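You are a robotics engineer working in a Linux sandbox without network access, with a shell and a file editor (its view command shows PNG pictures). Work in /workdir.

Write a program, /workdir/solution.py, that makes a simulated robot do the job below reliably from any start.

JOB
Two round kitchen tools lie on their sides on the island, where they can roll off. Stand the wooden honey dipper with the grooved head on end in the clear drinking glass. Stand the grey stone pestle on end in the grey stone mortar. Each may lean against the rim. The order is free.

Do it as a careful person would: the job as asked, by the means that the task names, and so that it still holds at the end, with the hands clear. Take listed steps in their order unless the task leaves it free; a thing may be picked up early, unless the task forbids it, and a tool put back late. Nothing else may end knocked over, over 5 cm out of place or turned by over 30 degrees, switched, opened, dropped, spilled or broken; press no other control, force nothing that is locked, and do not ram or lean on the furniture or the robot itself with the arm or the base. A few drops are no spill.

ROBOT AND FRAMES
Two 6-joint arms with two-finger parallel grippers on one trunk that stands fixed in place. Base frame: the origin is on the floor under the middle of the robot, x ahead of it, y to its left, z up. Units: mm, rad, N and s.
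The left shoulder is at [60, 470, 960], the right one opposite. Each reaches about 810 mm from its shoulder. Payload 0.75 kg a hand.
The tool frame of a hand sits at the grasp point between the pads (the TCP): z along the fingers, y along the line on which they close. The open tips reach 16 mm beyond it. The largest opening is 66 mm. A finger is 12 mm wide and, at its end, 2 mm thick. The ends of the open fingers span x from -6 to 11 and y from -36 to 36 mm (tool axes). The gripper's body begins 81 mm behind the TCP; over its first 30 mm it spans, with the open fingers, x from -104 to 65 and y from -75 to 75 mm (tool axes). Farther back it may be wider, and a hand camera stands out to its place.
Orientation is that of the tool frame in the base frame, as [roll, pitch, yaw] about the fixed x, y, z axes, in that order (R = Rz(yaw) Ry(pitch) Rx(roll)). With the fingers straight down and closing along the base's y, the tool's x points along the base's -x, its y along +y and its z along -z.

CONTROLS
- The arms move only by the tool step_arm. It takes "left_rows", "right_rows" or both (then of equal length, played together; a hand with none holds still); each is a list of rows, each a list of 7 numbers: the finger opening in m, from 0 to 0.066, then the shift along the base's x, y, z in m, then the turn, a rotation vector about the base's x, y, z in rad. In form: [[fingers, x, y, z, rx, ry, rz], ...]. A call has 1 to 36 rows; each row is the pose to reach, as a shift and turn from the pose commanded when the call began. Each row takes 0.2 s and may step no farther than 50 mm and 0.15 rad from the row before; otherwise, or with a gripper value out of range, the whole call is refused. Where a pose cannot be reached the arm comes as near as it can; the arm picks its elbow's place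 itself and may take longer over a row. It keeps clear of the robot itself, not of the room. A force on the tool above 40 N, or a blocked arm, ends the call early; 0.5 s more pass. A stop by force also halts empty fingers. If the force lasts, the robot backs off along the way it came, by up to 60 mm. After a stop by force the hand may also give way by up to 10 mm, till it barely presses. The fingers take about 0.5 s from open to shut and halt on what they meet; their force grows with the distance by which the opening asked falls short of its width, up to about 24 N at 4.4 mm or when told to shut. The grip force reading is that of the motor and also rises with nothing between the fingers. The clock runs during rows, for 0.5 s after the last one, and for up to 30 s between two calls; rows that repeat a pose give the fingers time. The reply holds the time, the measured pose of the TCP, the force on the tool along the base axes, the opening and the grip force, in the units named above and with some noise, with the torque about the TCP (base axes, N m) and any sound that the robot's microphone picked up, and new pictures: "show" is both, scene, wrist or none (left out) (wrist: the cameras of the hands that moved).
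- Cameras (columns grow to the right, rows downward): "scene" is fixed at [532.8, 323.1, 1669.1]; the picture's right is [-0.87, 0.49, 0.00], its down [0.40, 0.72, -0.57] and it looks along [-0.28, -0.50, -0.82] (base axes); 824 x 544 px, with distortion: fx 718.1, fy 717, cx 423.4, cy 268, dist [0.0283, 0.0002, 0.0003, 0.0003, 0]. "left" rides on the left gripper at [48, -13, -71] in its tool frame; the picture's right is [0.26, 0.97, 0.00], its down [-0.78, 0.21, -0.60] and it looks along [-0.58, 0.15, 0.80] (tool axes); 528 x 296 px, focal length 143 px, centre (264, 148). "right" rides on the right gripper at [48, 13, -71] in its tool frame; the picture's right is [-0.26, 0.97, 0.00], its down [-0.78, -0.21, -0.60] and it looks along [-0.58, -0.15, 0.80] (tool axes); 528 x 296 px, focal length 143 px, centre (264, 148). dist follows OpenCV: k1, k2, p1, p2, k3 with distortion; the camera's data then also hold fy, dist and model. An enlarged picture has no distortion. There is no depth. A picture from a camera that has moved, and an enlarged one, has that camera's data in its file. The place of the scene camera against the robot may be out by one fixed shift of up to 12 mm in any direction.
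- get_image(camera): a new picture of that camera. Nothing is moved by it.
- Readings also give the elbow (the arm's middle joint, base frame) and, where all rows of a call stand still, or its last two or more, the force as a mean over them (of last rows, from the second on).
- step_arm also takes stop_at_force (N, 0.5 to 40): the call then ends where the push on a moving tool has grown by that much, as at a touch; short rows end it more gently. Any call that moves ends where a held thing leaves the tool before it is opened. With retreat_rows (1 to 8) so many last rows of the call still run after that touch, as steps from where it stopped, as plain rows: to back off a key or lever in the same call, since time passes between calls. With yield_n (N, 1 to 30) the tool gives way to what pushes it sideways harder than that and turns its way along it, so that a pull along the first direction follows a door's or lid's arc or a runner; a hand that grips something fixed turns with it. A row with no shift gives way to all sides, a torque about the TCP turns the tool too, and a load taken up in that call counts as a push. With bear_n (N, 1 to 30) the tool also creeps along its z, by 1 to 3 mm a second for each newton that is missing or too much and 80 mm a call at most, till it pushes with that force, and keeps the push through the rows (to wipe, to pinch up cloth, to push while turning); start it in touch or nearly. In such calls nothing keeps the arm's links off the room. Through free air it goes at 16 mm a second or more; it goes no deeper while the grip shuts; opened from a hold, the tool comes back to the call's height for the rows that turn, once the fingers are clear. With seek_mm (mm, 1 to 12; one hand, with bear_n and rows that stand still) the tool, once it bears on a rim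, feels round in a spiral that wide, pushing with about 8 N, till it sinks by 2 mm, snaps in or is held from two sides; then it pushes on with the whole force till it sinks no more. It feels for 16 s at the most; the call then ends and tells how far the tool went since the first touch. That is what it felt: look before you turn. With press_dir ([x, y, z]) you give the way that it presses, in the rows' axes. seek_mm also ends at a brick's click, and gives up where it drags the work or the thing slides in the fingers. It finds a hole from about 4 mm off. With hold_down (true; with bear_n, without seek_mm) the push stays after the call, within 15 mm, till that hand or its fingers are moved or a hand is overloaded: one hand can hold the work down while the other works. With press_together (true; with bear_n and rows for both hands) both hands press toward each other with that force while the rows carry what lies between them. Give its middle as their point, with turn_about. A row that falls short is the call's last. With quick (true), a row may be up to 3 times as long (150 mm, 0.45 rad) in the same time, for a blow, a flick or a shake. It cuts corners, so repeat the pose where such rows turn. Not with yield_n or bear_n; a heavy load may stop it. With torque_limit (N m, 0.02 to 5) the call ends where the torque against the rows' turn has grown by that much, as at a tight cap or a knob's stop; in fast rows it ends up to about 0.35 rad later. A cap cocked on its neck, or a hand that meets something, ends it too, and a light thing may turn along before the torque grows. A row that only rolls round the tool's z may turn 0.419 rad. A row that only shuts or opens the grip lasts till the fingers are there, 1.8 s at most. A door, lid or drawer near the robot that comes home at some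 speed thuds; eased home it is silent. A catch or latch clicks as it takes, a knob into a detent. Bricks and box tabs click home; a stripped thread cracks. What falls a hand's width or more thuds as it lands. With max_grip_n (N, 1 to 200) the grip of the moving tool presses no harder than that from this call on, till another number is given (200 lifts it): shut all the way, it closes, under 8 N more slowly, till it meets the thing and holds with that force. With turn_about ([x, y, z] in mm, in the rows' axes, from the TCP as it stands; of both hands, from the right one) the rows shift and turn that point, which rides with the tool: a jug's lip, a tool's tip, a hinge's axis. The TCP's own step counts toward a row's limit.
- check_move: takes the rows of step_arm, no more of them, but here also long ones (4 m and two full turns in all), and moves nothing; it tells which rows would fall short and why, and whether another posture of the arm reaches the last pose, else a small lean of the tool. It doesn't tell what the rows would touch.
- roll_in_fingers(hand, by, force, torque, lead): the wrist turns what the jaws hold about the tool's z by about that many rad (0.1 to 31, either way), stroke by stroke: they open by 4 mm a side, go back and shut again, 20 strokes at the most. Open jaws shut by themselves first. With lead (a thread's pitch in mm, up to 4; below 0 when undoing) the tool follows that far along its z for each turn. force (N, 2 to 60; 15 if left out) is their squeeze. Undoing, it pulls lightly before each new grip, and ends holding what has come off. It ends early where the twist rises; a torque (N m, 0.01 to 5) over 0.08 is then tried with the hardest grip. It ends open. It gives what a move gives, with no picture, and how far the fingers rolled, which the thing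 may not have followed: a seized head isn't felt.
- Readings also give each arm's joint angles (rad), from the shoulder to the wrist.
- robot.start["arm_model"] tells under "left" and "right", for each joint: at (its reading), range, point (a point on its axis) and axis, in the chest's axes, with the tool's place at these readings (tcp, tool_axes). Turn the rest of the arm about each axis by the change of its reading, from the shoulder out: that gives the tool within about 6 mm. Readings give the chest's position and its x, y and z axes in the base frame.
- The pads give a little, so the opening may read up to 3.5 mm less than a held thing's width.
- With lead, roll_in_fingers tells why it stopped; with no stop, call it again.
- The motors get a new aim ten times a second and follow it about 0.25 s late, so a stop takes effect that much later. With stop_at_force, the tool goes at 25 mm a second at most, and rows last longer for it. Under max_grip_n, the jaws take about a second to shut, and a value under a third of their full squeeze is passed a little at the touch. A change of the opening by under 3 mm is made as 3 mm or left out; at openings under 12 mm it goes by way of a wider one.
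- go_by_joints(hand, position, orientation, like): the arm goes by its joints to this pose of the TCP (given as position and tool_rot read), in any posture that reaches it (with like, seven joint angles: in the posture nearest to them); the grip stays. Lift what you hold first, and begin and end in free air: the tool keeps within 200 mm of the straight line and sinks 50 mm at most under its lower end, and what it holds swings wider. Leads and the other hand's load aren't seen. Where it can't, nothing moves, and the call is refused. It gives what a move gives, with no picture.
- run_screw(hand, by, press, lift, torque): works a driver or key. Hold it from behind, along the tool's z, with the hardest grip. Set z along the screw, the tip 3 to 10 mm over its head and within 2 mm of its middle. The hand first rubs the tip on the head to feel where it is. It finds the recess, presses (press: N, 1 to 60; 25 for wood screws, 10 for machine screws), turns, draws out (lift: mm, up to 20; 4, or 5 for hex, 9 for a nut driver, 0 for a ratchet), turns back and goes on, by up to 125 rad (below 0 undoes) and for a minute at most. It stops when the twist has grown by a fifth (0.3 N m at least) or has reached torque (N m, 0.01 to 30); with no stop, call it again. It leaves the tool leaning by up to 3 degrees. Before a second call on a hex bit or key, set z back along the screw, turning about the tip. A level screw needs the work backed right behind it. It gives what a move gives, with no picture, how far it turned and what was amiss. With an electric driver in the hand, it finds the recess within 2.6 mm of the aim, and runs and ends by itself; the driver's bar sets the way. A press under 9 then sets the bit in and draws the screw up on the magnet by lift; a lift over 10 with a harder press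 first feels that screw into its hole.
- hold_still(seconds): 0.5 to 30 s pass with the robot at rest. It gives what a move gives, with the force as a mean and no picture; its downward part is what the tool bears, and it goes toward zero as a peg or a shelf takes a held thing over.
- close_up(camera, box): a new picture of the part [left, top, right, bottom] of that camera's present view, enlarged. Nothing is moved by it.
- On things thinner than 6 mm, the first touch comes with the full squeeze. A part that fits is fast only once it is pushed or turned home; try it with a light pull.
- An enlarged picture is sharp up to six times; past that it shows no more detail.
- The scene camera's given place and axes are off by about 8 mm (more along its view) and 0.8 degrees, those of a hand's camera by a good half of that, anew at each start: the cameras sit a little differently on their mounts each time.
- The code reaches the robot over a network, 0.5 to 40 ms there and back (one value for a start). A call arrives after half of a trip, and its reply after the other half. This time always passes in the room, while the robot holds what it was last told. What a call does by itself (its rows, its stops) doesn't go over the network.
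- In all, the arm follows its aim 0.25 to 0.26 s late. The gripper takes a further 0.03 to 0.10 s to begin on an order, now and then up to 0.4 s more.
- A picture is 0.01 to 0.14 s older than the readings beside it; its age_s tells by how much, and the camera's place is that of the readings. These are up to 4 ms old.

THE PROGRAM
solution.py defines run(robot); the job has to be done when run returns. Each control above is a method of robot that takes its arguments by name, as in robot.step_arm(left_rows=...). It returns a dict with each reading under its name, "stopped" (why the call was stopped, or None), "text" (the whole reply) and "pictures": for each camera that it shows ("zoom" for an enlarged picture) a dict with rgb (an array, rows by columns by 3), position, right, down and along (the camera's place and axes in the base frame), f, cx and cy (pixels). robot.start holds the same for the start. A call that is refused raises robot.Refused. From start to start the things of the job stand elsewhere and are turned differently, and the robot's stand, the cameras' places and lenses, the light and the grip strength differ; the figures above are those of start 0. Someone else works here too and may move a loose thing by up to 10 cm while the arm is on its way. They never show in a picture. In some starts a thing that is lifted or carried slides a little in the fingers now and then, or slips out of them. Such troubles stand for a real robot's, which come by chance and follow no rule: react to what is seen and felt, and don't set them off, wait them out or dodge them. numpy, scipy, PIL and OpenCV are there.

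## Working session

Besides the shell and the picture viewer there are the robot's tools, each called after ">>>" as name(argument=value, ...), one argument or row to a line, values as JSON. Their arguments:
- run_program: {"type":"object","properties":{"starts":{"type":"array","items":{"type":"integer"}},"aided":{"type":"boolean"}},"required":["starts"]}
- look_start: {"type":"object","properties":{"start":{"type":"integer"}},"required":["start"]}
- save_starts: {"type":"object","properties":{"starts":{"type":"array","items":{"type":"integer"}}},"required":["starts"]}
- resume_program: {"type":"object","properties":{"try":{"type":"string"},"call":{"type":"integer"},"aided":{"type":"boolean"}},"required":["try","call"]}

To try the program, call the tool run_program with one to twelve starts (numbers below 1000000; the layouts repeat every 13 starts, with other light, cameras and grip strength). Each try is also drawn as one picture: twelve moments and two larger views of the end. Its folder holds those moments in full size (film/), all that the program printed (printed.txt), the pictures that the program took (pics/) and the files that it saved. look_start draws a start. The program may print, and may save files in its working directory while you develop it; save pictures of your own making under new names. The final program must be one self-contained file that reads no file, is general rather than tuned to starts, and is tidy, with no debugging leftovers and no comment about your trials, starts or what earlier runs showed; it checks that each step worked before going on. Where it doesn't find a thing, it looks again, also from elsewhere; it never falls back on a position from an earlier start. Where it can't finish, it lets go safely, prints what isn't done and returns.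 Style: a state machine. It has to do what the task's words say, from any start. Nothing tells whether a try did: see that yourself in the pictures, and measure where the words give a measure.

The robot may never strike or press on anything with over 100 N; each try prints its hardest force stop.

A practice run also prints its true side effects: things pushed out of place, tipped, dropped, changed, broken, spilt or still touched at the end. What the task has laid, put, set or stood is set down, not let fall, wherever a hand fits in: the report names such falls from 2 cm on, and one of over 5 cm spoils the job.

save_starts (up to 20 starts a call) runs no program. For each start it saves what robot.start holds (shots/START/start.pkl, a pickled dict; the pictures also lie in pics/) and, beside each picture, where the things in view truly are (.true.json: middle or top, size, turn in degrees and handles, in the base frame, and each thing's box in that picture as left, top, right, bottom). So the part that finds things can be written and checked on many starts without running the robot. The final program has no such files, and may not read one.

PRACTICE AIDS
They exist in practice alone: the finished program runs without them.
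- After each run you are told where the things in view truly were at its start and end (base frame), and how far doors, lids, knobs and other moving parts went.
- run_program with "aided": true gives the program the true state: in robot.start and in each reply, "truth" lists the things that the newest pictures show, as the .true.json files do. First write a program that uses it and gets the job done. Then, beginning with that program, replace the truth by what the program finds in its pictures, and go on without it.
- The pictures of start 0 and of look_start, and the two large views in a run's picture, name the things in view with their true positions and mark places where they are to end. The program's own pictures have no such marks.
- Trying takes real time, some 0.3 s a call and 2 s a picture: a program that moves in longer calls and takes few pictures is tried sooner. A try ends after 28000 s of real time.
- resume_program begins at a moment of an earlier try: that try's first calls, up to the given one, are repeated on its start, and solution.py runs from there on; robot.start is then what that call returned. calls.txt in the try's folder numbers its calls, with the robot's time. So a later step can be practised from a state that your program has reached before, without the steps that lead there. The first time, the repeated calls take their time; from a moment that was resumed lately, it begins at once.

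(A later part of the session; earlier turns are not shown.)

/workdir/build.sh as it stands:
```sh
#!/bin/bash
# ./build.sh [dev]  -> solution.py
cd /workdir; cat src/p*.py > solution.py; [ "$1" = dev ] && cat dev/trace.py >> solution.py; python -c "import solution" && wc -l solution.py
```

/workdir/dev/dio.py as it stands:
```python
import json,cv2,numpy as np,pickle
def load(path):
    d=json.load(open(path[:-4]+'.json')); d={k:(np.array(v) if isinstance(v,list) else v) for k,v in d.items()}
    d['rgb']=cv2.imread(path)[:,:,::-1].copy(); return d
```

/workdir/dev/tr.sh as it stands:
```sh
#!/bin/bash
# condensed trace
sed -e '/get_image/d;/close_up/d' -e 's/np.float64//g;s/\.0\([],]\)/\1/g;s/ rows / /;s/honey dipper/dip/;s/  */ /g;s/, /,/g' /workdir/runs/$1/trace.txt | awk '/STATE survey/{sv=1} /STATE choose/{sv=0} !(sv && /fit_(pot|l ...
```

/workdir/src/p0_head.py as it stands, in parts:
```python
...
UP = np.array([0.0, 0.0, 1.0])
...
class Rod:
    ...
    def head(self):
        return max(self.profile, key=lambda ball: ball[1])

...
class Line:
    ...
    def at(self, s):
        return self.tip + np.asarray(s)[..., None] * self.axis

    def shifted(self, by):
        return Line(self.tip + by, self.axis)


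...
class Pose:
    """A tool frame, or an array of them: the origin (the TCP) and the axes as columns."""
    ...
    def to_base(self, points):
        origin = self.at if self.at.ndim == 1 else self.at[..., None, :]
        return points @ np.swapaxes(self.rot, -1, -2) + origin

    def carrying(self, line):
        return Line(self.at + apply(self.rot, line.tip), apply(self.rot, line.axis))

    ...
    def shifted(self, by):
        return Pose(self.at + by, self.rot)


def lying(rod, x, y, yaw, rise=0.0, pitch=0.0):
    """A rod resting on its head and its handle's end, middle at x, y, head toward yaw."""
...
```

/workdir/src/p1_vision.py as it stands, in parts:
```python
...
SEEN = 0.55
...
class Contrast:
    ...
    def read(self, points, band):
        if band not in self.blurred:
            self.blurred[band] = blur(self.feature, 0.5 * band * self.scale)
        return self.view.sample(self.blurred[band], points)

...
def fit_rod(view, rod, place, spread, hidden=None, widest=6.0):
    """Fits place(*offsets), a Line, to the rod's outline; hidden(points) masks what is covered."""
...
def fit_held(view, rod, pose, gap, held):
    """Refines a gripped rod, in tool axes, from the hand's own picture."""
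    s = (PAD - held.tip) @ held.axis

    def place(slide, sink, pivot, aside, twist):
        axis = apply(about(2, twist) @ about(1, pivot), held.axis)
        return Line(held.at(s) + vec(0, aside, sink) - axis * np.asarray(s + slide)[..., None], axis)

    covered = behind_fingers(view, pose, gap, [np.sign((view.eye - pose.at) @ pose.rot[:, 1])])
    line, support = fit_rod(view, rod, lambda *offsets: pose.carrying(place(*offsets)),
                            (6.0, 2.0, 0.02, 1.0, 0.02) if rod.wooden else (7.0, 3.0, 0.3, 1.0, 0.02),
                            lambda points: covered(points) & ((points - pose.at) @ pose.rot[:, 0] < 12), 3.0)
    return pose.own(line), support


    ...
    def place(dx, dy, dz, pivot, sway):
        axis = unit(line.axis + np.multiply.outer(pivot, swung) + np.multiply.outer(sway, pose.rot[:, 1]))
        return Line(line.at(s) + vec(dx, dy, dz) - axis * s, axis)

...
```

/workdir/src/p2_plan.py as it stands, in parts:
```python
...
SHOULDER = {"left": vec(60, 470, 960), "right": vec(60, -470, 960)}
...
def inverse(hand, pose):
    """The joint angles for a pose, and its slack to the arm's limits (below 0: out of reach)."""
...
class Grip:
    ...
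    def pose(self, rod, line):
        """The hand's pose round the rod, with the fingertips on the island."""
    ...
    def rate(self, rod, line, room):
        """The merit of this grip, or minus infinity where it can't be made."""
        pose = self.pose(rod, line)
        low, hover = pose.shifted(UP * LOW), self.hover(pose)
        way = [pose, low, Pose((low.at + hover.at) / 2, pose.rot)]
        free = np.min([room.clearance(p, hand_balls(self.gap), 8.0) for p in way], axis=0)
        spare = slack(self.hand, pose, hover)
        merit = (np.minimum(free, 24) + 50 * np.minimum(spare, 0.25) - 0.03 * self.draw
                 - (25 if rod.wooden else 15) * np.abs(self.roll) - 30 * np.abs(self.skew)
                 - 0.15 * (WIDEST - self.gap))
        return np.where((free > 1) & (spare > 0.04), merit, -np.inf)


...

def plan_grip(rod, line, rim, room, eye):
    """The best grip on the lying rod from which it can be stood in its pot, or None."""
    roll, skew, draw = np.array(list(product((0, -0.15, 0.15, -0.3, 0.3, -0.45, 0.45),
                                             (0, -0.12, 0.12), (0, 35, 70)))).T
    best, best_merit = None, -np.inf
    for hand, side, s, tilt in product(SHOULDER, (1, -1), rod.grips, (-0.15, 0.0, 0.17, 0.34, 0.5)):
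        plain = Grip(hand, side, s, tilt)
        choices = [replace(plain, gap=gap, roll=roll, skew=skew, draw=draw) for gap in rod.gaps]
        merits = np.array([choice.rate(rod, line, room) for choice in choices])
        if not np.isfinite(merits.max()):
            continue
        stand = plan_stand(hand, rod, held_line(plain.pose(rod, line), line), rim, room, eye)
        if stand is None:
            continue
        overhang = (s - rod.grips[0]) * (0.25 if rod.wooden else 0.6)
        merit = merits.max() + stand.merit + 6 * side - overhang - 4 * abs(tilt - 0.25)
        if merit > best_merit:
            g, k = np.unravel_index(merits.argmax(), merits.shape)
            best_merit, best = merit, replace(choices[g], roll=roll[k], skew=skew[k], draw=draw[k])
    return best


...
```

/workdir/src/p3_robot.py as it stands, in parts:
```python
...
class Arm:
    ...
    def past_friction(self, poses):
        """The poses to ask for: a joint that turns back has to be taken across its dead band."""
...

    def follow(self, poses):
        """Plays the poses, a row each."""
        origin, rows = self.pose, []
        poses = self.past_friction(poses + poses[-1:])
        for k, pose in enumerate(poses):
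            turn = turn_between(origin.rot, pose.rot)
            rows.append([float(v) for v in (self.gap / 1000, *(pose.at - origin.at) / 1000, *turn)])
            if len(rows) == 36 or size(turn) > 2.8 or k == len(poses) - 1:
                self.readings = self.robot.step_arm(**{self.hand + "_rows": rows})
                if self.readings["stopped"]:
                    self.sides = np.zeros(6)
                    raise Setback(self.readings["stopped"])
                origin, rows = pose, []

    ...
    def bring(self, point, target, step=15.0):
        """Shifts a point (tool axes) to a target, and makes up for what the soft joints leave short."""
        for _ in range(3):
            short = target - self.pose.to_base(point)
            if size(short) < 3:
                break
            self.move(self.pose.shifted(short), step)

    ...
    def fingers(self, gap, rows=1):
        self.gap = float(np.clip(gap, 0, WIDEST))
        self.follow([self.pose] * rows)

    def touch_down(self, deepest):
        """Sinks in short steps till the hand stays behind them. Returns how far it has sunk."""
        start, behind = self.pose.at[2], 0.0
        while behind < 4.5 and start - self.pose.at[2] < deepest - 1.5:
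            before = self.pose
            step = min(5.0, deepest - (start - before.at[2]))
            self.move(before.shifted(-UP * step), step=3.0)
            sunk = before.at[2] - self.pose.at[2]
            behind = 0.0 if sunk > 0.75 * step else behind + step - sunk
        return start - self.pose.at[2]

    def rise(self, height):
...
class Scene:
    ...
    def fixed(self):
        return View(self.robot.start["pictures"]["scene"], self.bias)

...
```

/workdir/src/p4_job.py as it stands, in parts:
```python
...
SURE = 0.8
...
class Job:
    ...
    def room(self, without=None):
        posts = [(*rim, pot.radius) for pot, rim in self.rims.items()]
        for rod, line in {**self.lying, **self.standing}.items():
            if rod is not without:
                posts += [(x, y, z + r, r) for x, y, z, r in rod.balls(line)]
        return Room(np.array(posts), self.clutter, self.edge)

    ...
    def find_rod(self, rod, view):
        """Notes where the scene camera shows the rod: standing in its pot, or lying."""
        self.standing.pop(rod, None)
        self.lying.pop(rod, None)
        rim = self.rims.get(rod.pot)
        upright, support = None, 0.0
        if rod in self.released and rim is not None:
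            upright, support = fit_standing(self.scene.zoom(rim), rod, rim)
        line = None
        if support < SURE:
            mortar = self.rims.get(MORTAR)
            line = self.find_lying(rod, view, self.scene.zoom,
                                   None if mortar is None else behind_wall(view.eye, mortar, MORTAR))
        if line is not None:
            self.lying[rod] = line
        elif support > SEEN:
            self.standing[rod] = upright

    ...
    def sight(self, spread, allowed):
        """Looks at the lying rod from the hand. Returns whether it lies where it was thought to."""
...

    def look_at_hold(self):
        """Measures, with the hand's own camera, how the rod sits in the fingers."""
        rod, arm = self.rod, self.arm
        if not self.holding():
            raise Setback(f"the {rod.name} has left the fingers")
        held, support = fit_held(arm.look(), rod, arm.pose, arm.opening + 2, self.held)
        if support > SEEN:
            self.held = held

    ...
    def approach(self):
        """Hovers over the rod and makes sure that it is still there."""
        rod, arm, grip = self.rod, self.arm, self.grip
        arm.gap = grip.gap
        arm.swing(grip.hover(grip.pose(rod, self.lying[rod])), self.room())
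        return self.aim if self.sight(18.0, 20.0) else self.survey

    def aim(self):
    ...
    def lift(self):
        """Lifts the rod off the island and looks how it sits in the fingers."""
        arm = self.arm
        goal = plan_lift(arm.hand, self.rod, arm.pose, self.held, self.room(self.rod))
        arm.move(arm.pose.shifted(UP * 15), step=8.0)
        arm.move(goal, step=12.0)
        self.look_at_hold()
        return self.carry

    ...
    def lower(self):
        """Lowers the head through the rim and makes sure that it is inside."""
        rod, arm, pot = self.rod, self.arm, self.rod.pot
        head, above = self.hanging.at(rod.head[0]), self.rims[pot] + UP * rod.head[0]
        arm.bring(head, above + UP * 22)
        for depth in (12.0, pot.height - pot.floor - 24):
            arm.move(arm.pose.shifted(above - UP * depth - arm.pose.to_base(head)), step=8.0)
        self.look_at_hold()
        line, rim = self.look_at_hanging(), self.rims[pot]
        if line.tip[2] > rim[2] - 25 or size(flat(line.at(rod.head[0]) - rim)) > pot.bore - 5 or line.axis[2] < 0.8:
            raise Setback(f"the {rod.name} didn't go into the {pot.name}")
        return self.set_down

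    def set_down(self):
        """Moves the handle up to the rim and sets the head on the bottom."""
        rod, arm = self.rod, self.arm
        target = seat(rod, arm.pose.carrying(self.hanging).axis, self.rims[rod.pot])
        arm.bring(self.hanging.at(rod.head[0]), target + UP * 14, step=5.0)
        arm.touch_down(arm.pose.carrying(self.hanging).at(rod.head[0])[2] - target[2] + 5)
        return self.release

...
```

```bash
cd /workdir; dev/tr.sh 010_start11 130 | grep -n "held\|hanging" | head -20; ls runs/010_start11/fit*held*; cat t9.py; cat mont.py
```

```text
47: fit 16 fit_held pestle [502,-216,991] yaw -150 lean 21 s 100 z0 -0 tilt 72 sup 0.91 err [9,2,8]
51: fit 17 fit_held pestle [529,-318,1106] yaw -13 lean 19 s 101 z0 -1 tilt 68 sup 0.6 err [-3,-1,9]
53: fit 19 fit_hanging pestle [539,-318,1108] yaw -18 lean 28 s 103 z0 1 tilt 77 sup 0.94 err [7,-1,11]
55: fit 20 fit_held pestle [523,-325,1100] yaw 17 lean 14 s 101 z0 -1 tilt 68 sup 0.51 err [-1,-3,12]
57: fit 22 fit_hanging pestle [533,-324,1102] yaw 2 lean 19 s 103 z0 2 tilt 74 sup 0.93 err [9,-1,14]
62: fit 23 fit_held pestle [511,-324,1030] yaw 117 lean 8 s 90 z0 -3 tilt 51 sup 0.72 err [-7,-3,24]
64: fit 25 fit_hanging pestle [531,-324,1030] yaw 6 lean 11 s 92 z0 4 tilt 66 sup 0.93 err [14,-3,25]
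114: fit 40 fit_held dip [430,57,1011] yaw -27 lean 94 s 123 z0 10 tilt 16 sup 0.91 err [3,4,0]
119: fit 41 fit_held dip [517,-36,1095] yaw -92 lean 13 s 115 z0 8 tilt 17 sup 0.91 err [-5,7,-7]
121: fit 43 fit_hanging dip [521,-34,1097] yaw -84 lean 22 s 112 z0 1 tilt 26 sup 0.95 err [-1,9,-5]
126: fit 44 fit_held dip [508,-40,999] yaw -90 lean 13 s 114 z0 9 tilt 16 sup 0.91 err [-5,5,-5]
128: fit 46 fit_hanging dip [515,-39,1002] yaw -83 lean 21 s 112 z0 4 tilt 25 sup 0.95 err [2,6,-2]
runs/010_start11/fit016_held.jpg
runs/010_start11/fit017_held.jpg
runs/010_start11/fit020_held.jpg
runs/010_start11/fit023_held.jpg
runs/010_start11/fit040_held.jpg
runs/010_start11/fit041_held.jpg
runs/010_start11/fit044_held.jpg
import sys,time,glob; sys.path.insert(0,'dev')
from dio import *; from layouts import layout
exec(''.join(open(f).read() for f in sorted(glob.glob('src/p[012]*.py'))))
rng=np.random.default_rng(1)
def setup(s,rod,move):
    o=layout(s); eye=np.array(pickle.load(open(f'shots/{s}/start.pkl','rb'))['pictures']['scene']['position'])
    pots={GLASS:vec(*o['tumbler'][0][:2],992),MORTAR:vec(*o['mortar'][0][:2],990)}
    L={r:lying(r,*o[r.name][0][:2],np.radians(o[r.name][1])) for r in RODS}
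    posts=[(*c,p.radius) for p,c in pots.items()]+[(x,y,z+r,r) for k in RODS if k is not rod for x,y,z,r in k.balls(L[k])]
    room=Room(np.array(posts),np.hypot(MAP_X[:,None]-706,MAP_Y+46)-95)
    line=L[rod]
    while move:
        d=rng.uniform(-90,90,2); line=lying(rod,*(np.array(o[rod.name][0][:2])+d),np.radians(o[rod.name][1])+rng.normal()*.6)
        if rod.balls(line)[:,0].min()>290 and room.clearance(Pose(np.zeros(3),np.eye(3)),rod.balls(line),99)>2: break
    return line,pots[rod.pot],room,eye
def info(rod,line,rim,room,eye):
    g=plan_grip(rod,line,rim,room,eye)
    if g is None: return None,0,0,0,0
    P=g.pose(rod,line); held=held_line(P,line); st=plan_stand(g.hand,rod,held,rim,room,eye)
    if st is None: return None,0,0,0,0
    return g,room.clearance(P,hand_balls(g.gap),8),slack(g.hand,P,g.hover(P)),room.clearance(st.leant,hand_balls(30)),1-screened(st.over.to_base(held.at(np.linspace(5,85,6))),eye,g.hand,st.over,20).mean()
for s in range(13):
    for rod in RODS:
        t=time.time(); g,a,b,c,d=info(rod,*setup(s,rod,False))
        print(s,rod.name[:6],g and (g.hand[0],g.side,g.s,g.tilt,g.gap,float(g.roll),float(g.skew),float(g.draw)),'free %.0f slack %.2f stand %.0f vis %.1f'%(a,b,c,d),round(time.time()-t,1))
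for rod in RODS:
    R=[info(rod,*setup(s%13,rod,True)) for s in range(130)]
    print(rod.name,'none',sum(r[0] is None for r in R),'side-',sum(r[0] is not None and r[0].side<0 for r in R),'free',np.percentile([r[1] for r in R if r[0]],[2,5,10,25]).round(),'stand',np.percentile([r[3] for r in R if r[0]],[2,5,10,25]).round(),'vis',np.percentile([r[4] for r in R if r[0]],[2,5,10,25]).round(1))
import sys,cv2,numpy as np
def mont(ims,cols,out,w=None):
    ims=[cv2.imread(i) if isinstance(i,str) else i for i in ims]
    if w: ims=[cv2.resize(i,(w,int(i.shape[0]*w/i.shape[1])),interpolation=cv2.INTER_AREA if w<i.shape[1] else cv2.INTER_CUBIC) for i in ims]
    H=max(i.shape[0] for i in ims);W=max(i.shape[1] for i in ims)
    rows=(len(ims)+cols-1)//cols
    g=np.zeros((rows*H,cols*W,3),np.uint8)
    for k,i in enumerate(ims):
        g[k//cols*H:k//cols*H+i.shape[0],k%cols*W:k%cols*W+i.shape[1]]=i
    cv2.imwrite(out,g)
if __name__=='__main__':
    mont(sys.argv[4:],int(sys.argv[2]),sys.argv[1],int(sys.argv[3]) or None)
```

```bash
cd /workdir; R=runs/010_start11; python mont.py m.png 3 480 $R/fit016_held.jpg $R/fit017_held.jpg $R/fit020_held.jpg $R/fit023_held.jpg $R/fit022_hanging.jpg $R/fit025_hanging.jpg; dev/tr.sh 010_start11 150 | sed -n 5,75p
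```

```text
 fit 4 fit_lying dip [352,-26,908] yaw -56 lean 94 sup 0.95 err [-16,10,-4]
STATE choose None bias [0,0,0]
STATE approach pestle Grip(hand='right',side=-1,s=108,tilt=0.17,gap=46,roll=(-0.15),skew=(0.12),draw=(70.0)) bias [0,0,0]
 8 t 18.7 r 36 [46,173,181,-119] -> [447.8,-271.9,1053.5] F [-17.4,-10.6,-7.8] op 46.0 
 9 t 21.8 r 13 [46,10,48,-44] -> [458.1,-222.8,1008.6] F [-2,-1.8,2.6] op 46.0 
 fit 6 fit_lying pestle [504,-198,917] yaw -174 lean 93 sup 0.92 err [0,5,-2]
STATE aim pestle bias [13,-5,0]
 11 t 24.1 r 8 [46,77,26,-55] -> [516.2,-201,966.8] F [-5,-3.3,1.5] op 46.0 
 fit 7 fit_lying pestle [510,-198,917] yaw -173 lean 93 sup 0.94 err [6,5,-2]
STATE grasp pestle bias [19,-5,0]
 13 t 25.1 r 4 [46,24,7,-24] -> [515.7,-201.9,958.5] F [4.3,3.8,3.6] op 46.0 
 14 t 25.9 r 4 [46,24,8,-28] -> [517.7,-202.2,949.6] F [0.8,0.7,0.6] op 46.0 
 15 t 26.6 r 4 [46,22,8,-19] -> [520,-201.3,943.3] F [0,0.3,-3.2] op 46.0 
 16 t 27.4 r 3 [46,20,7,-13] -> [520.1,-201.7,937.6] F [0.6,1.4,-4.9] op 46.0 
 17 t 28.5 r 3 [46,-0,-0,11] -> [521.8,-202.3,945.3] F [0.7,0.6,-6.4] op 46.0 
 !! Setback("the fingers don't get down to the island")
STATE recover pestle bias [19,-5,0]
STATE survey pestle bias [19,-5,0]
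 18 t 30.6 r 8 [46,-53,-28,80] -> [472.7,-230.5,1029] F [23.1,14,5.6] op 46.0 
 19 t 38.4 r 36 [66,-146,-198,138] -> [327.5,-426.3,1182.2] F [12.7,2.8,9.3] op 65.9 
 20 t 41.5 r 13 [66,-46,-23,3] -> [281.1,-451,1187.9] F [9.9,1.7,9.2] op 65.9 
 fit 10 fit_lying pestle [510,-199,917] yaw -172 lean 93 sup 0.95 err [6,4,-2]
 fit 12 fit_lying dip [371,-31,908] yaw -56 lean 94 sup 0.95 err [3,5,-4]
STATE choose pestle bias [19,-5,0]
STATE approach pestle Grip(hand='right',side=-1,s=108,tilt=0,gap=46,roll=(-0.15),skew=(0.0),draw=(70.0)) bias [19,-5,0]
 26 t 55.0 r 36 [46,186,182,-140] -> [461.7,-270.9,1045.8] F [-15.2,-9.2,-7.1] op 46.0 
 27 t 58.0 r 12 [46,13,44,-39] -> [474.4,-226.1,1006.4] F [-4.8,-4,0.7] op 46.0 
 fit 14 fit_lying pestle [505,-198,917] yaw -174 lean 93 sup 0.93 err [1,5,-2]
STATE aim pestle bias [14,-6,0]
 29 t 60.2 r 7 [46,61,29,-54] -> [534.7,-195.7,950.3] F [-23.9,-15.1,-6.3] op 46.0 
 fit 15 fit_lying pestle [504,-200,917] yaw -174 lean 93 sup 0.95 err [0,3,-2]
STATE grasp pestle bias [13,-8,0]
 31 t 61.6 r 2 [46,-2,-1,7] -> [533.4,-198.2,939.7] F [27.5,16.9,3.8] op 46.0 
 32 t 62.5 r 2 [46,-0,2,-10] -> [533.4,-198.2,929.5] F [27.4,17,3.5] op 46.0 
 33 t 63.7 r 3 [46,0,0,-5] -> [533.1,-198.2,924.6] F [21.1,12.5,1] op 46.0 
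 34 t 64.8 r 3 [46,0,-0,-5] -> [532.5,-198.3,920.8] F [26.1,16.3,3.2] op 46.0 
 35 t 66.0 r 3 [46,0,0,-5] -> [532.5,-198.1,920.7] F [23.6,14.6,5.6] op 45.8 
 36 t 67.1 r 2 [34,0,-0,0] -> [532.8,-197.8,919.9] F [22.8,15.2,3.1] op 33.6 
 37 t 68.7 r 4 [0,-0,0,0] -> [532.6,-197.7,920] F [9.8,6.7,0.3] op 26.0 
STATE lift pestle bias [13,-8,0]
 38 t 69.8 r 3 [0,1,1,17] -> [533.2,-197.1,938.6] F [-15.2,-10.1,-9] op 25.8 
 39 t 72.2 r 9 [0,-32,-16,86] -> [506.8,-209.5,1013.8] F [17.1,10.3,-1.9] op 25.3 
 fit 16 fit_held pestle [502,-216,991] yaw -150 lean 21 s 100 z0 -0 tilt 72 sup 0.91 err [9,2,8]
STATE carry pestle bias [13,-8,0]
 41 t 79.9 r 34 [0,19,-104,90] -> [520.8,-313.8,1128.7] F [0.8,1,3.8] op 25.3 
STATE line_up pestle bias [13,-8,0]
 fit 17 fit_held pestle [529,-318,1106] yaw -13 lean 19 s 101 z0 -1 tilt 68 sup 0.6 err [-3,-1,9]
 fit 18 fit_pot mortar [551,-322,990] sup 0.7 err [4,1]
 fit 19 fit_hanging pestle [539,-318,1108] yaw -18 lean 28 s 103 z0 1 tilt 77 sup 0.94 err [7,-1,11]
 44 t 83.2 r 7 [0,-11,-12,12] -> [516.3,-323.8,1123.7] F [15.9,8.3,4.4] op 25.3 
 fit 20 fit_held pestle [523,-325,1100] yaw 17 lean 14 s 101 z0 -1 tilt 68 sup 0.51 err [-1,-3,12]
 fit 21 fit_pot mortar [551,-322,990] sup 0.71 err [4,1]
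 fit 22 fit_hanging pestle [533,-324,1102] yaw 2 lean 19 s 103 z0 2 tilt 74 sup 0.93 err [9,-1,14]
STATE lower pestle bias [13,-8,0]
 47 t 85.7 r 3 [0,1,1,-17] -> [516.6,-322.9,1106.6] F [15.5,6.9,2.9] op 25.3 
 48 t 87.4 r 6 [0,0,0,-34] -> [515.9,-323.5,1073.6] F [14.6,7.7,1.6] op 25.3 
 49 t 89.0 r 5 [0,3,2,-47] -> [514.3,-323.9,1042.3] F [1.4,-0.7,3.5] op 24.3 
 fit 23 fit_held pestle [511,-324,1030] yaw 117 lean 8 s 90 z0 -3 tilt 51 sup 0.72 err [-7,-3,24]
 fit 24 fit_pot mortar [551,-322,990] sup 0.72 err [4,1]
 fit 25 fit_hanging pestle [531,-324,1030] yaw 6 lean 11 s 92 z0 4 tilt 66 sup 0.93 err [14,-3,25]
STATE set_down pestle bias [13,-8,0]
 52 t 92.2 r 6 [0,-15,-1,-2] -> [502.1,-324.1,1032.9] F [13.4,4.4,4.5] op 23.9 
 53 t 93.4 r 3 [0,-1,-4,-9] -> [500.7,-325.6,1032.5] F [7.6,4.7,9.4] op 23.9 
 54 t 94.5 r 3 [0,-1,-1,-10] -> [500,-326.5,1032.2] F [4.7,4.8,15.2] op 23.9 
 55 t 95.7 r 3 [0,2,1,-21] -> [501.4,-326.6,1032.1] F [-9.1,0.6,23.2] op 23.8 
STATE release pestle bias [13,-8,0]
 56 t 96.8 r 3 [29,0,0,0] -> [500.1,-328.3,1005.7] F [1.5,2.1,3.5] op 28.9 
 57 t 97.9 r 2 [42,0,-0,0] -> [499.4,-329,1004] F [-1.9,-0.6,2] op 42.0 
 58 t 100.3 r 9 [42,-41,0,85] -> [461.4,-328.6,1074.5] F [1.3,-0.2,-7.9] op 42.0 
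 59 t 101.4 r 3 [42,0,0,26] -> [461.8,-328.6,1099] F [0.9,-0.2,-7.8] op 42.0 
STATE survey pestle bias [13,-8,0]
```

View /workdir/m.png

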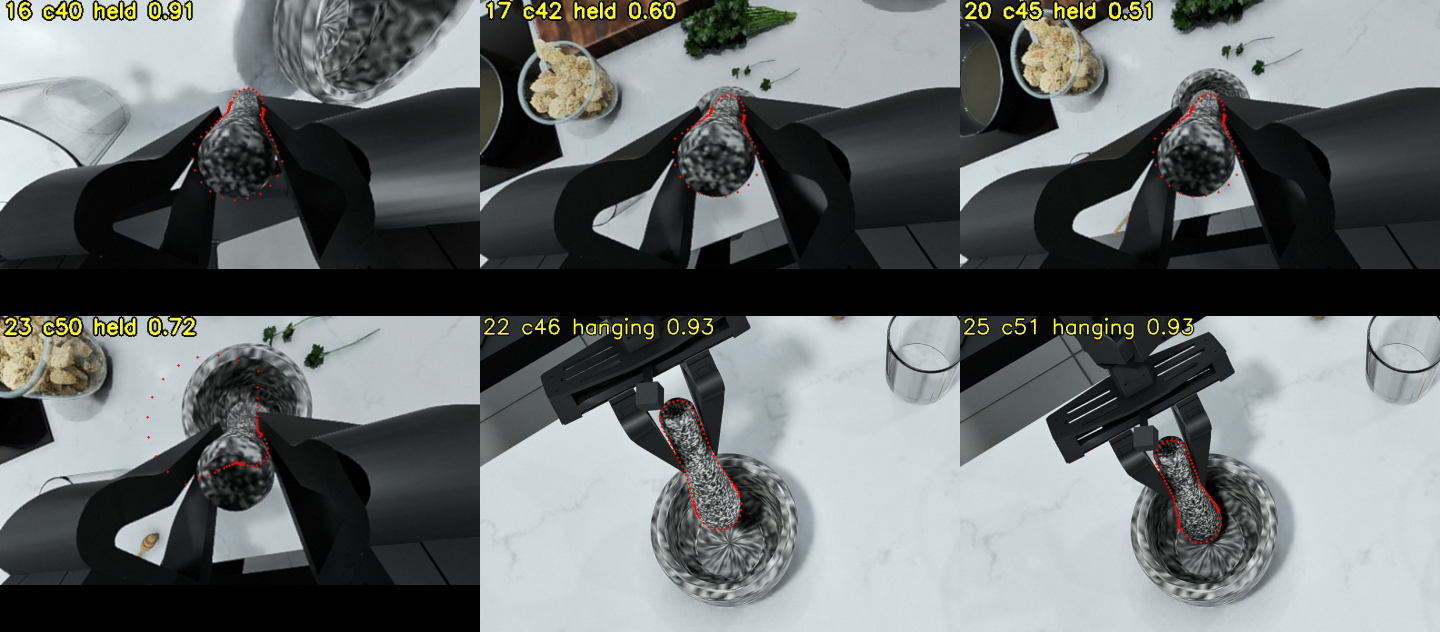

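```bash
cd /workdir; cat > t12.py <<'E'
import sys,pickle,numpy as np
exec(''.join(open(f).read() for f in ['src/p0_head.py','src/p1_vision.py','src/p2_plan.py']))
L=pickle.load(open(f'runs/{sys.argv[1]}/log.pkl','rb'))
for k in range(int(sys.argv[2]),int(sys.argv[3])+1):
    n,kw,r=L[k-1]
    if n!='step_arm': continue
    h='left' if 'left_rows' in kw else 'right'
    P=Pose(np.array(r[h+'_position']),Rotation.from_euler('xyz',r[h+'_tool_rot']).as_matrix())
    q,s=inverse(h,P)
    print(k,np.round(r[h+'_joint angles'],2),q.round(2),round(float(s),2),{a:b for a,b in r.items() if a not in('truth',) and not a.startswith(('left','right','chest','time'))})
E
python t12.py 010_start11 8 17; python t12.py 010_start11 29 35; grep -n "" runs/010_start11/calls.txt | sed -n 9,16p | cut -c1-250
```

```text
8 [ 0.5   0.45  0.    0.98 -0.06  1.94 -2.32] [ 0.5   0.45  0.98 -0.06  1.94 -2.32] 0.26 {'stopped': None}
9 [ 0.59  0.62  0.    0.85 -0.09  1.94 -2.81] [ 0.59  0.62  0.85 -0.09  1.94 -2.81] 0.24 {'stopped': None}
11 [ 0.56  1.    0.    0.26 -0.1   2.09 -2.84] [ 0.56  1.01  0.24 -0.1   2.1  -2.84] 0.0 {'stopped': None}
13 [ 0.56  1.    0.    0.29 -0.1   2.07 -2.84] [ 0.56  1.    0.31 -0.09  2.07 -2.84] 0.01 {'stopped': None}
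14 [ 0.56  1.06  0.    0.22 -0.1   2.11 -2.85] [ 0.56  1.07  0.2  -0.1   2.12 -2.85] -0.0 {'stopped': None}
15 [ 0.56  1.08  0.    0.2  -0.1   2.1  -2.85] [ 0.56  1.07  0.22 -0.1   2.09 -2.85] 0.0 {'stopped': None}
16 [ 0.56  1.09  0.    0.2  -0.1   2.1  -2.85] [ 0.56  1.08  0.21 -0.1   2.09 -2.85] 0.0 {'stopped': None}
17 [ 0.56  1.08  0.    0.2  -0.1   2.1  -2.85] [ 0.56  1.06  0.22 -0.1   2.08 -2.85] 0.0 {'stopped': None}
29 [ 0.57  0.83  0.    0.63 -0.13  1.74 -2.7 ] [ 0.57  0.83  0.64 -0.13  1.74 -2.7 ] 0.15 {'stopped': None}
31 [ 0.57  0.83  0.    0.68 -0.14  1.71 -2.68] [ 0.57  0.83  0.68 -0.14  1.71 -2.68] 0.17 {'stopped': None}
32 [ 0.57  0.83  0.    0.72 -0.14  1.67 -2.68] [ 0.57  0.82  0.72 -0.14  1.67 -2.68] 0.21 {'stopped': None}
33 [ 0.57  0.82  0.    0.74 -0.14  1.66 -2.68] [ 0.57  0.83  0.74 -0.14  1.66 -2.67] 0.22 {'stopped': None}
34 [ 0.57  0.82  0.    0.76 -0.14  1.64 -2.67] [ 0.57  0.82  0.77 -0.14  1.64 -2.67] 0.24 {'stopped': None}
35 [ 0.57  0.81  0.    0.78 -0.14  1.62 -2.67] [ 0.57  0.81  0.78 -0.14  1.62 -2.67] 0.25 {'stopped': None}
9:9 21.8 s step_arm
10:10 21.9 s get_image
11:11 24.1 s step_arm
12:12 24.1 s get_image
13:13 25.1 s step_arm
14:14 25.9 s step_arm
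15:15 26.6 s step_arm
16:16 27.4 s step_arm
```

```bash
cd /workdir; python - <<'E'
import re
def sub(f,a,b,n=1):
    s=open(f).read(); assert s.count(a)>=1,(f,a); open(f,'w').write(s.replace(a,b) if n==0 else s.replace(a,b,n))
f='src/p3_robot.py'
sub(f,'''    def follow(self, poses):
        """Plays the poses, a row each."""
        origin, rows = self.pose, []
        poses = self.past_friction(poses + poses[-1:])
        for k''','''    def follow(self, poses):
        self.play(self.past_friction(poses + poses[-1:]))

    def play(self, poses):
        """Asks for the poses, a row each."""
        origin, rows = self.pose, []
        for k''')
sub(f,'''        """Sinks in short steps till the hand stays behind them. Returns how far it has sunk."""''',
'''        """Sinks in short steps till the hand stays behind them, then takes the push off again."""''')
sub(f,'''        return start - self.pose.at[2]
''','''        if behind > 4:
            self.play([self.pose.shifted(UP * (behind - 2))])
''')
sub(f,'''        self.follow([self.pose] * rows)''','''        self.play([self.pose] * (rows + 1))''')
f='src/p2_plan.py'
sub(f,'50 * np.minimum(spare, 0.25)','45 * np.minimum(spare, 0.35)')
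sub(f,'''def plan_grip(rod, line, rim, room, eye):
    """The best grip on the lying rod from which it can be stood in its pot, or None."""''',
'''def plan_grip(rod, line, rim, room, eye, like=None):
    """The best grip on the lying rod from which it can be stood in its pot, or None.

    With like, the grip keeps that one's hand and side."""''')
sub(f,'''    for hand, side, s, tilt in product(SHOULDER, (1, -1), rod.grips, (-0.15, 0.0, 0.17, 0.34, 0.5)):''',
'''    ways = product(SHOULDER, (1, -1)) if like is None else [(like.hand, like.side)]
    for (hand, side), s, tilt in product(ways, rod.grips, (-0.3, -0.15, 0.0, 0.17, 0.34, 0.5)):''')
f='src/p1_vision.py'
sub(f,'''    line, support = fit_rod(view, rod, lambda *offsets: pose.carrying(place(*offsets)),
                            (6.0, 2.0, 0.02, 1.0, 0.02) if rod.wooden else (7.0, 3.0, 0.3, 1.0, 0.02),''',
'''    slide = 6.0 if held.axis[0] < 0 or rod.wooden else 1.0
    line, support = fit_rod(view, rod, lambda *offsets: pose.carrying(place(*offsets)),
                            (slide, 2.0, 0.02 if rod.wooden else 0.3, 1.0, 0.02),''')
f='src/p4_job.py'
sub(f,'''        return self.aim if self.sight(18.0, 20.0) else self.survey
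''','''        if not self.sight(18.0, 20.0):
            return self.survey
        grip = plan_grip(rod, self.lying[rod], self.rims[rod.pot], self.room(rod), self.scene.fixed.eye, grip)
        if grip is None:
            return self.survey
        self.grip, arm.gap = grip, grip.gap
        return self.aim
''')
sub(f,'''    def look_at_hold(self):''','''    def look_at_hold(self, needed=SURE):''')
sub(f,'''        if support > SEEN:
            self.held = held''','''        if support > needed:
            self.held = held''')
sub(f,'''        self.look_at_hold()
        return self.carry''','''        self.look_at_hold(SEEN)
        return self.carry''')
sub(f,'pot.height - pot.floor - 24)','pot.height - pot.floor - 30)')
sub(f,'rim[2] - 25 or','rim[2] - 20 or')
sub(f,'''        arm.bring(self.hanging.at(rod.head[0]), target + UP * 14, step=5.0)
        arm.touch_down(arm.pose.carrying(self.hanging).at(rod.head[0])[2] - target[2] + 5)''',
'''        head = self.hanging.at(rod.head[0])
        arm.bring(head, target + UP * 24, step=5.0)
        arm.touch_down(arm.pose.to_base(head)[2] - target[2] + 8)''')
E
./build.sh dev
```

```text
1362 solution.py
```

>>> run_program(
  starts=[13,14,16,17,18,19],
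  aided=true,
)

```text
start 13: the program ran to its end; ended at 555 s after 296 calls; force stops 0; side effects: none; picture: runs/011_start13/film.png
truly, at the start (base frame, mm): honey dipper middle [346.0, 33.0, 912.0], turned 94.0 degrees; tumbler top [529.0, 34.0, 912.0], turned -7.0 degrees; pestle middle [391.0, -225.0, 919.0], turned 57.0 degrees; mortar top [535.0, -214.0, 924.0], turned -172.0 degrees; tumbler middle [529.0, 34.0, 946.0], turned -7.0 degrees; mortar middle [535.0, -214.0, 945.0], turned -172.0 degrees
truly, at the end (base frame, mm): honey dipper middle [499.0, 23.0, 978.0], turned 11.0 degrees; tumbler top [529.0, 34.0, 912.0], turned -7.0 degrees; pestle middle [496.0, -225.0, 996.0], turned 26.0 degrees; mortar top [535.0, -214.0, 924.0], turned -172.0 degrees; mortar middle [535.0, -214.0, 945.0], turned -172.0 degrees; parsley sprig middle [612.0, -478.0, 909.0], turned 94.0 degrees
grasp: the fingers missed the handle of the honey dipper
grasp: the fingers missed the handle of the honey dipper
grasp: the fingers missed the handle of the honey dipper
grasp: the fingers missed the handle of the honey dipper
grasp: the fingers missed the handle of the honey dipper
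grasp: the fingers missed the handle of the honey dipper
grasp: the fingers missed the handle of the honey dipper
grasp: the fingers missed the handle of the honey dipper
grasp: the fingers missed the handle of the honey dipper
grasp: the fingers missed the handle of the honey dipper
The pestle stands in the mortar.
The honey dipper stands in the glass.
{'pes': 21, 'hon': 18} cpu 67

start 14: the program ran to its end; ended at 397 s after 247 calls; force stops 1, the hardest at 40 N; side effects: none; picture: runs/011_start14/film.png
truly, at the start (base frame, mm): honey dipper middle [312.0, 85.0, 912.0], turned -65.0 degrees; pestle middle [316.0, -134.0, 919.0], turned 82.0 degrees; mortar top [514.0, -23.0, 924.0], turned -30.0 degrees; tumbler middle [465.0, 162.0, 946.0], turned -35.0 degrees; mortar middle [514.0, -23.0, 945.0], turned -30.0 degrees; piece of bread middle [649.0, -6.0, 980.0]; piece of bread middle [649.0, -24.0, 961.0]; piece of bread middle [664.0, -42.0, 971.0]; piece of bread middle [655.0, -3.0, 961.0]; piece of bread middle [658.0, -17.0, 947.0]; piece of bread middle [673.0, -25.0, 968.0]; piece of bread middle [664.0, 26.0, 974.0]; piece of bread middle [687.0, 1.0, 981.0]; piece of bread middle [694.0, -7.0, 964.0]
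truly, at the end (base frame, mm): honey dipper middle [479.0, 138.0, 981.0], turned 127.0 degrees; tumbler top [465.0, 161.0, 912.0], turned -35.0 degrees; pestle middle [485.0, -46.0, 996.0], turned 35.0 degrees; mortar top [514.0, -23.0, 924.0], turned -30.0 degrees; parsley sprig middle [562.0, -428.0, 909.0], turned 94.0 degrees; tumbler middle [465.0, 161.0, 946.0], turned -35.0 degrees; parsley sprig middle [612.0, -385.0, 909.0], turned 86.0 degrees
aim: the pestle is not under the hand
line_up: stopped in row 4 (right hand): the force on the tool passed its limit at 40 N (the readings are from after the stop); the commanded pose is now the measured one
approach: the honey dipper is not under the hand
approach: the honey dipper is not under the hand
approach: the honey dipper is not under the hand
approach: the honey dipper is not under the hand
approach: the honey dipper is not under the hand
approach: the honey dipper is not under the hand
approach: the honey dipper is not under the hand
approach: the honey dipper is not under the hand
approach: the honey dipper is not under the hand
approach: the honey dipper is not under the hand
approach: the honey dipper is not under the hand
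The pestle stands in the mortar.
NOT DONE: the honey dipper is not seen standing in the glass (the honey dipper is not under the hand).
{'pes': 25} cpu 88

start 16: the program ran to its end; ended at 172 s after 104 calls; force stops 0; side effects: none; picture: runs/011_start16/film.png
truly, at the start (base frame, mm): honey dipper middle [390.0, -23.0, 912.0], turned 75.0 degrees; tumbler top [508.0, 120.0, 912.0], turned 24.0 degrees; pestle middle [332.0, -272.0, 919.0], turned -32.0 degrees; mortar top [521.0, -172.0, 924.0], turned 58.0 degrees; mortar middle [521.0, -172.0, 945.0], turned 58.0 degrees; tumbler middle [508.0, 120.0, 946.0], turned 24.0 degrees; piece of bread middle [649.0, -55.0, 980.0]; piece of bread middle [655.0, -16.0, 950.0]; piece of bread middle [649.0, -74.0, 961.0]; piece of bread middle [664.0, -24.0, 974.0]; parsley sprig middle [562.0, -478.0, 909.0], turned 94.0 degrees; piece of bread middle [655.0, -53.0, 961.0]; piece of bread middle [664.0, -92.0, 971.0]; piece of bread middle [673.0, -75.0, 968.0]; parsley sprig middle [612.0, -435.0, 909.0], turned 86.0 degrees; piece of bread middle [691.0, 8.0, 977.0]
truly, at the end (base frame, mm): honey dipper middle [479.0, 106.0, 978.0], turned 23.0 degrees; tumbler top [508.0, 120.0, 912.0], turned 24.0 degrees; pestle middle [482.0, -172.0, 997.0], turned 2.0 degrees; mortar top [522.0, -172.0, 924.0], turned 60.0 degrees; parsley sprig middle [562.0, -478.0, 909.0], turned 94.0 degrees; parsley sprig middle [612.0, -435.0, 909.0], turned 86.0 degrees
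The pestle stands in the mortar.
The honey dipper stands in the glass.
{'pes': 19, 'hon': 17} cpu 24

start 17: the program ran to its end; ended at 192 s after 133 calls; force stops 0; side effects: none; picture: runs/011_start17/film.png
truly, at the start (base frame, mm): honey dipper middle [352.0, -10.0, 912.0], turned -57.0 degrees; pestle middle [334.0, -329.0, 919.0], turned -113.0 degrees; mortar top [515.0, -195.0, 924.0], turned -67.0 degrees; mortar middle [515.0, -195.0, 945.0], turned -67.0 degrees; piece of bread middle [649.0, -106.0, 980.0]; piece of bread middle [649.0, -124.0, 961.0]
truly, at the end (base frame, mm): honey dipper middle [512.0, 56.0, 978.0], turned 101.0 degrees; tumbler top [514.0, 79.0, 912.0], turned -12.0 degrees; pestle middle [549.0, -185.0, 998.0], turned -172.0 degrees; parsley sprig middle [562.0, -528.0, 909.0], turned 94.0 degrees; mortar middle [515.0, -195.0, 945.0], turned -67.0 degrees; parsley sprig middle [612.0, -485.0, 909.0], turned 86.0 degrees
lift: stopped in row 8 (right hand): the held thing left the tool; the commanded pose is now the measured one
The pestle stands in the mortar.
The honey dipper stands in the glass.
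{'pes': 32, 'hon': 22} cpu 40

start 18: the program ran to its end; ended at 168 s after 104 calls; force stops 0; side effects: none; picture: runs/011_start18/film.png
truly, at the start (base frame, mm): honey dipper middle [385.0, -18.0, 912.0], turned -40.0 degrees; tumbler top [414.0, 127.0, 912.0], turned -53.0 degrees; pestle middle [379.0, -175.0, 919.0], turned 64.0 degrees; mortar top [526.0, -177.0, 924.0], turned 5.0 degrees; tumbler middle [414.0, 127.0, 946.0], turned -53.0 degrees; mortar middle [526.0, -177.0, 945.0], turned 5.0 degrees; piece of bread middle [649.0, -55.0, 980.0]; parsley sprig middle [562.0, -478.0, 909.0], turned 94.0 degrees; piece of bread middle [673.0, -75.0, 968.0]; piece of bread middle [664.0, -24.0, 974.0]; parsley sprig middle [612.0, -435.0, 909.0], turned 86.0 degrees; piece of bread middle [687.0, -49.0, 981.0]; piece of bread middle [702.0, -95.0, 968.0]
truly, at the end (base frame, mm): honey dipper middle [423.0, 106.0, 978.0], turned 117.0 degrees; pestle middle [489.0, -193.0, 995.0], turned 19.0 degrees; mortar top [526.0, -177.0, 924.0], turned 5.0 degrees; parsley sprig middle [562.0, -478.0, 909.0], turned 94.0 degrees; parsley sprig middle [612.0, -435.0, 909.0], turned 86.0 degrees; tumbler middle [414.0, 127.0, 946.0], turned -52.0 degrees; mortar middle [526.0, -177.0, 945.0], turned 5.0 degrees
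The pestle stands in the mortar.
The honey dipper stands in the glass.
{'pes': 26, 'hon': 21} cpu 24

start 19: the program ran to its end; ended at 178 s after 120 calls; force stops 0; side effects: none; picture: runs/011_start19/film.png
truly, at the start (base frame, mm): honey dipper middle [322.0, 40.0, 912.0], turned -114.0 degrees; tumbler top [460.0, 131.0, 912.0], turned 162.0 degrees; pestle middle [320.0, -180.0, 919.0], turned 69.0 degrees; mortar top [500.0, -223.0, 924.0], turned 72.0 degrees; tumbler middle [460.0, 131.0, 946.0], turned 162.0 degrees; mortar middle [500.0, -223.0, 945.0], turned 72.0 degrees; parsley sprig middle [562.0, -428.0, 909.0], turned 94.0 degrees; piece of bread middle [649.0, -5.0, 980.0]; parsley sprig middle [612.0, -385.0, 909.0], turned 86.0 degrees; piece of bread middle [649.0, 9.0, 950.0]; piece of bread middle [664.0, 26.0, 974.0]; piece of bread middle [649.0, -24.0, 961.0]; piece of bread middle [664.0, -42.0, 971.0]; piece of bread middle [659.0, -35.0, 953.0]; piece of bread middle [691.0, 58.0, 977.0]; piece of bread middle [673.0, -25.0, 968.0]
truly, at the end (base frame, mm): honey dipper middle [484.0, 127.0, 979.0], turned -176.0 degrees; tumbler top [460.0, 131.0, 912.0], turned 162.0 degrees; pestle middle [471.0, -238.0, 992.0], turned 24.0 degrees; mortar top [500.0, -223.0, 924.0], turned 72.0 degrees; parsley sprig middle [562.0, -428.0, 909.0], turned 94.0 degrees; mortar middle [500.0, -223.0, 945.0], turned 72.0 degrees; parsley sprig middle [612.0, -385.0, 909.0], turned 86.0 degrees; tumbler middle [460.0, 131.0, 946.0], turned 162.0 degrees
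lift: stopped in row 11 (right hand): the held thing left the tool; the commanded pose is now the measured one
The pestle stands in the mortar.
The honey dipper stands in the glass.
{'pes': 37, 'hon': 22} cpu 28
```

```bash
cd /workdir; dev/tr.sh 011_start13 150 | awk '/STATE approach honey|STATE approach dip/{n++} n==1||n==2' | cut -c1-130 | head -52
```

```text
STATE approach dip Grip(hand='right',side=1,s=122,tilt=0.34,gap=48,roll=(0.0),skew=(0.0),draw=(0.0)) bias [5,7,0]
 54 t 101.2 r 27 [48,68,427,-157] -> [349.3,-27.7,1016.2] F [-10.1,-14.5,-3.4] op 48.1 
 fit 27 fit_lying dip [344,40,908] yaw 93 lean 94 sup 0.94 err [-2,7,-4]
STATE aim dip bias [1,16,0]
 56 t 103.3 r 6 [48,-4,8,-68] -> [346,-17.7,953.1] F [2.9,1.5,5.7] op 48.1 
 fit 28 fit_lying dip [346,37,908] yaw 92 lean 94 sup 0.93 err [-0,4,-4]
STATE grasp dip bias [3,13,0]
 58 t 104.7 r 3 [48,5,-5,-15] -> [349.5,-22.2,937.9] F [0.6,2.1,6.3] op 48.1 
 59 t 105.7 r 2 [48,-1,1,-12] -> [349.1,-21.7,924.1] F [1.2,1.2,5.9] op 48.1 
 60 t 106.8 r 3 [48,0,-0,-5] -> [349,-21.7,920.2] F [0.8,1.3,5.3] op 48.1 
 61 t 107.9 r 3 [48,0,-0,-5] -> [349.1,-21.8,919.6] F [2.7,3.8,14] op 47.3 
 62 t 109.1 r 3 [48,0,0,-5] -> [349.3,-21.9,919.5] F [1.2,0.4,17.1] op 47.1 
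 63 t 109.8 r 1 [48,0,0,7] -> [349,-22,919.6] F [-1.7,-3.1,6.9] op 47.5 
 64 t 115.6 r 2 [16,0,0,0] -> [346,-21.7,919.5] F [-7.1,-8.1,7.1] op 38.2 
 65 t 121.7 r 4 [0,0,0,0] -> [345.3,-21.6,919.8] F [-8,-7.7,7.8] op 37.0 
 !! Setback('the fingers missed the handle of the dip')
STATE recover dip bias [3,13,0]
 66 t 122.8 r 2 [48,0,0,0] -> [345.1,-21.1,920] F [-3,-2.3,9.3] op 47.3 
STATE survey dip bias [3,13,0]
 67 t 125.2 r 9 [48,-1,-1,126] -> [349.4,-21.2,1019.6] F [0.6,0,-7.7] op 48.1 
 68 t 131.1 r 27 [66,-70,-429,148] -> [284.8,-449.2,1189.1] F [10.5,2.5,8.4] op 65.9 
 fit 31 fit_standing pestle [496,-216,997] yaw 22 lean 22 sup 0.95 err [-0,9,1]
 fit 32 fit_lying dip [344,37,908] yaw 94 lean 94 sup 0.95 err [-2,4,-4]
STATE choose dip bias [3,13,0]
STATE approach dip Grip(hand='right',side=1,s=122,tilt=0.34,gap=48,roll=(0.0),skew=(0.0),draw=(0.0)) bias [3,13,0]
 74 t 141.2 r 28 [48,64,432,-184] -> [342.2,-21.6,1005.5] F [-4.4,-6.2,1.5] op 48.1 
 fit 34 fit_lying dip [343,39,908] yaw 93 lean 94 sup 0.94 err [-3,6,-4]
STATE aim dip bias [0,14,0]
 76 t 143.1 r 5 [48,5,-1,-39] -> [347.4,-21.5,946.5] F [12.3,16.7,0.5] op 48.1 
 fit 35 fit_lying dip [347,37,908] yaw 92 lean 94 sup 0.92 err [1,4,-4]
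STATE grasp dip bias [3,13,0]
 78 t 144.4 r 2 [48,1,-1,-27] -> [348.6,-22.1,939.2] F [-4.8,-6.4,0.9] op 48.1 
 79 t 145.4 r 2 [48,0,1,-13] -> [349.9,-21.1,927.4] F [1,1.3,6] op 48.1 
 80 t 146.5 r 3 [48,0,0,-5] -> [349.9,-21.2,922.7] F [1.3,1.4,5.4] op 48.1 
 81 t 147.7 r 3 [48,0,-0,-5] -> [350,-21.7,919.5] F [1.6,2.2,10.6] op 47.7 
 82 t 148.8 r 3 [48,0,-0,-5] -> [350.3,-21.7,919.4] F [3.5,1.5,15.4] op 47.3 
 83 t 149.5 r 1 [48,0,0,5] -> [350.1,-21.7,919.5] F [-2.1,-2.3,8.1] op 47.3 
 84 t 155.3 r 2 [16,0,0,0] -> [345.3,-21.7,919.4] F [-2.3,-2.5,12.4] op 36.9 
 85 t 161.4 r 4 [0,0,0,0] -> [344.6,-21.5,919.6] F [-3.7,-4.9,11.5] op 35.5 
 !! Setback('the fingers missed the handle of the dip')
STATE recover dip bias [3,13,0]
 86 t 162.6 r 2 [48,0,0,0] -> [344.1,-20.9,919.7] F [-5.2,-3.2,8.9] op 47.7 
STATE survey dip bias [3,13,0]
 87 t 164.9 r 9 [48,-1,-1,126] -> [348.5,-20.6,1019] F [0.3,1.2,-7.3] op 48.5 
 88 t 171.1 r 28 [66,-69,-429,149] -> [285.5,-450.3,1191] F [11.1,2.3,8.6] op 65.9 
 fit 38 fit_standing pestle [496,-216,997] yaw 22 lean 21 sup 0.95 err [0,9,1]
 fit 39 fit_lying dip [345,37,908] yaw 94 lean 94 sup 0.95 err [-1,4,-4]
STATE choose dip bias [3,13,0]
```

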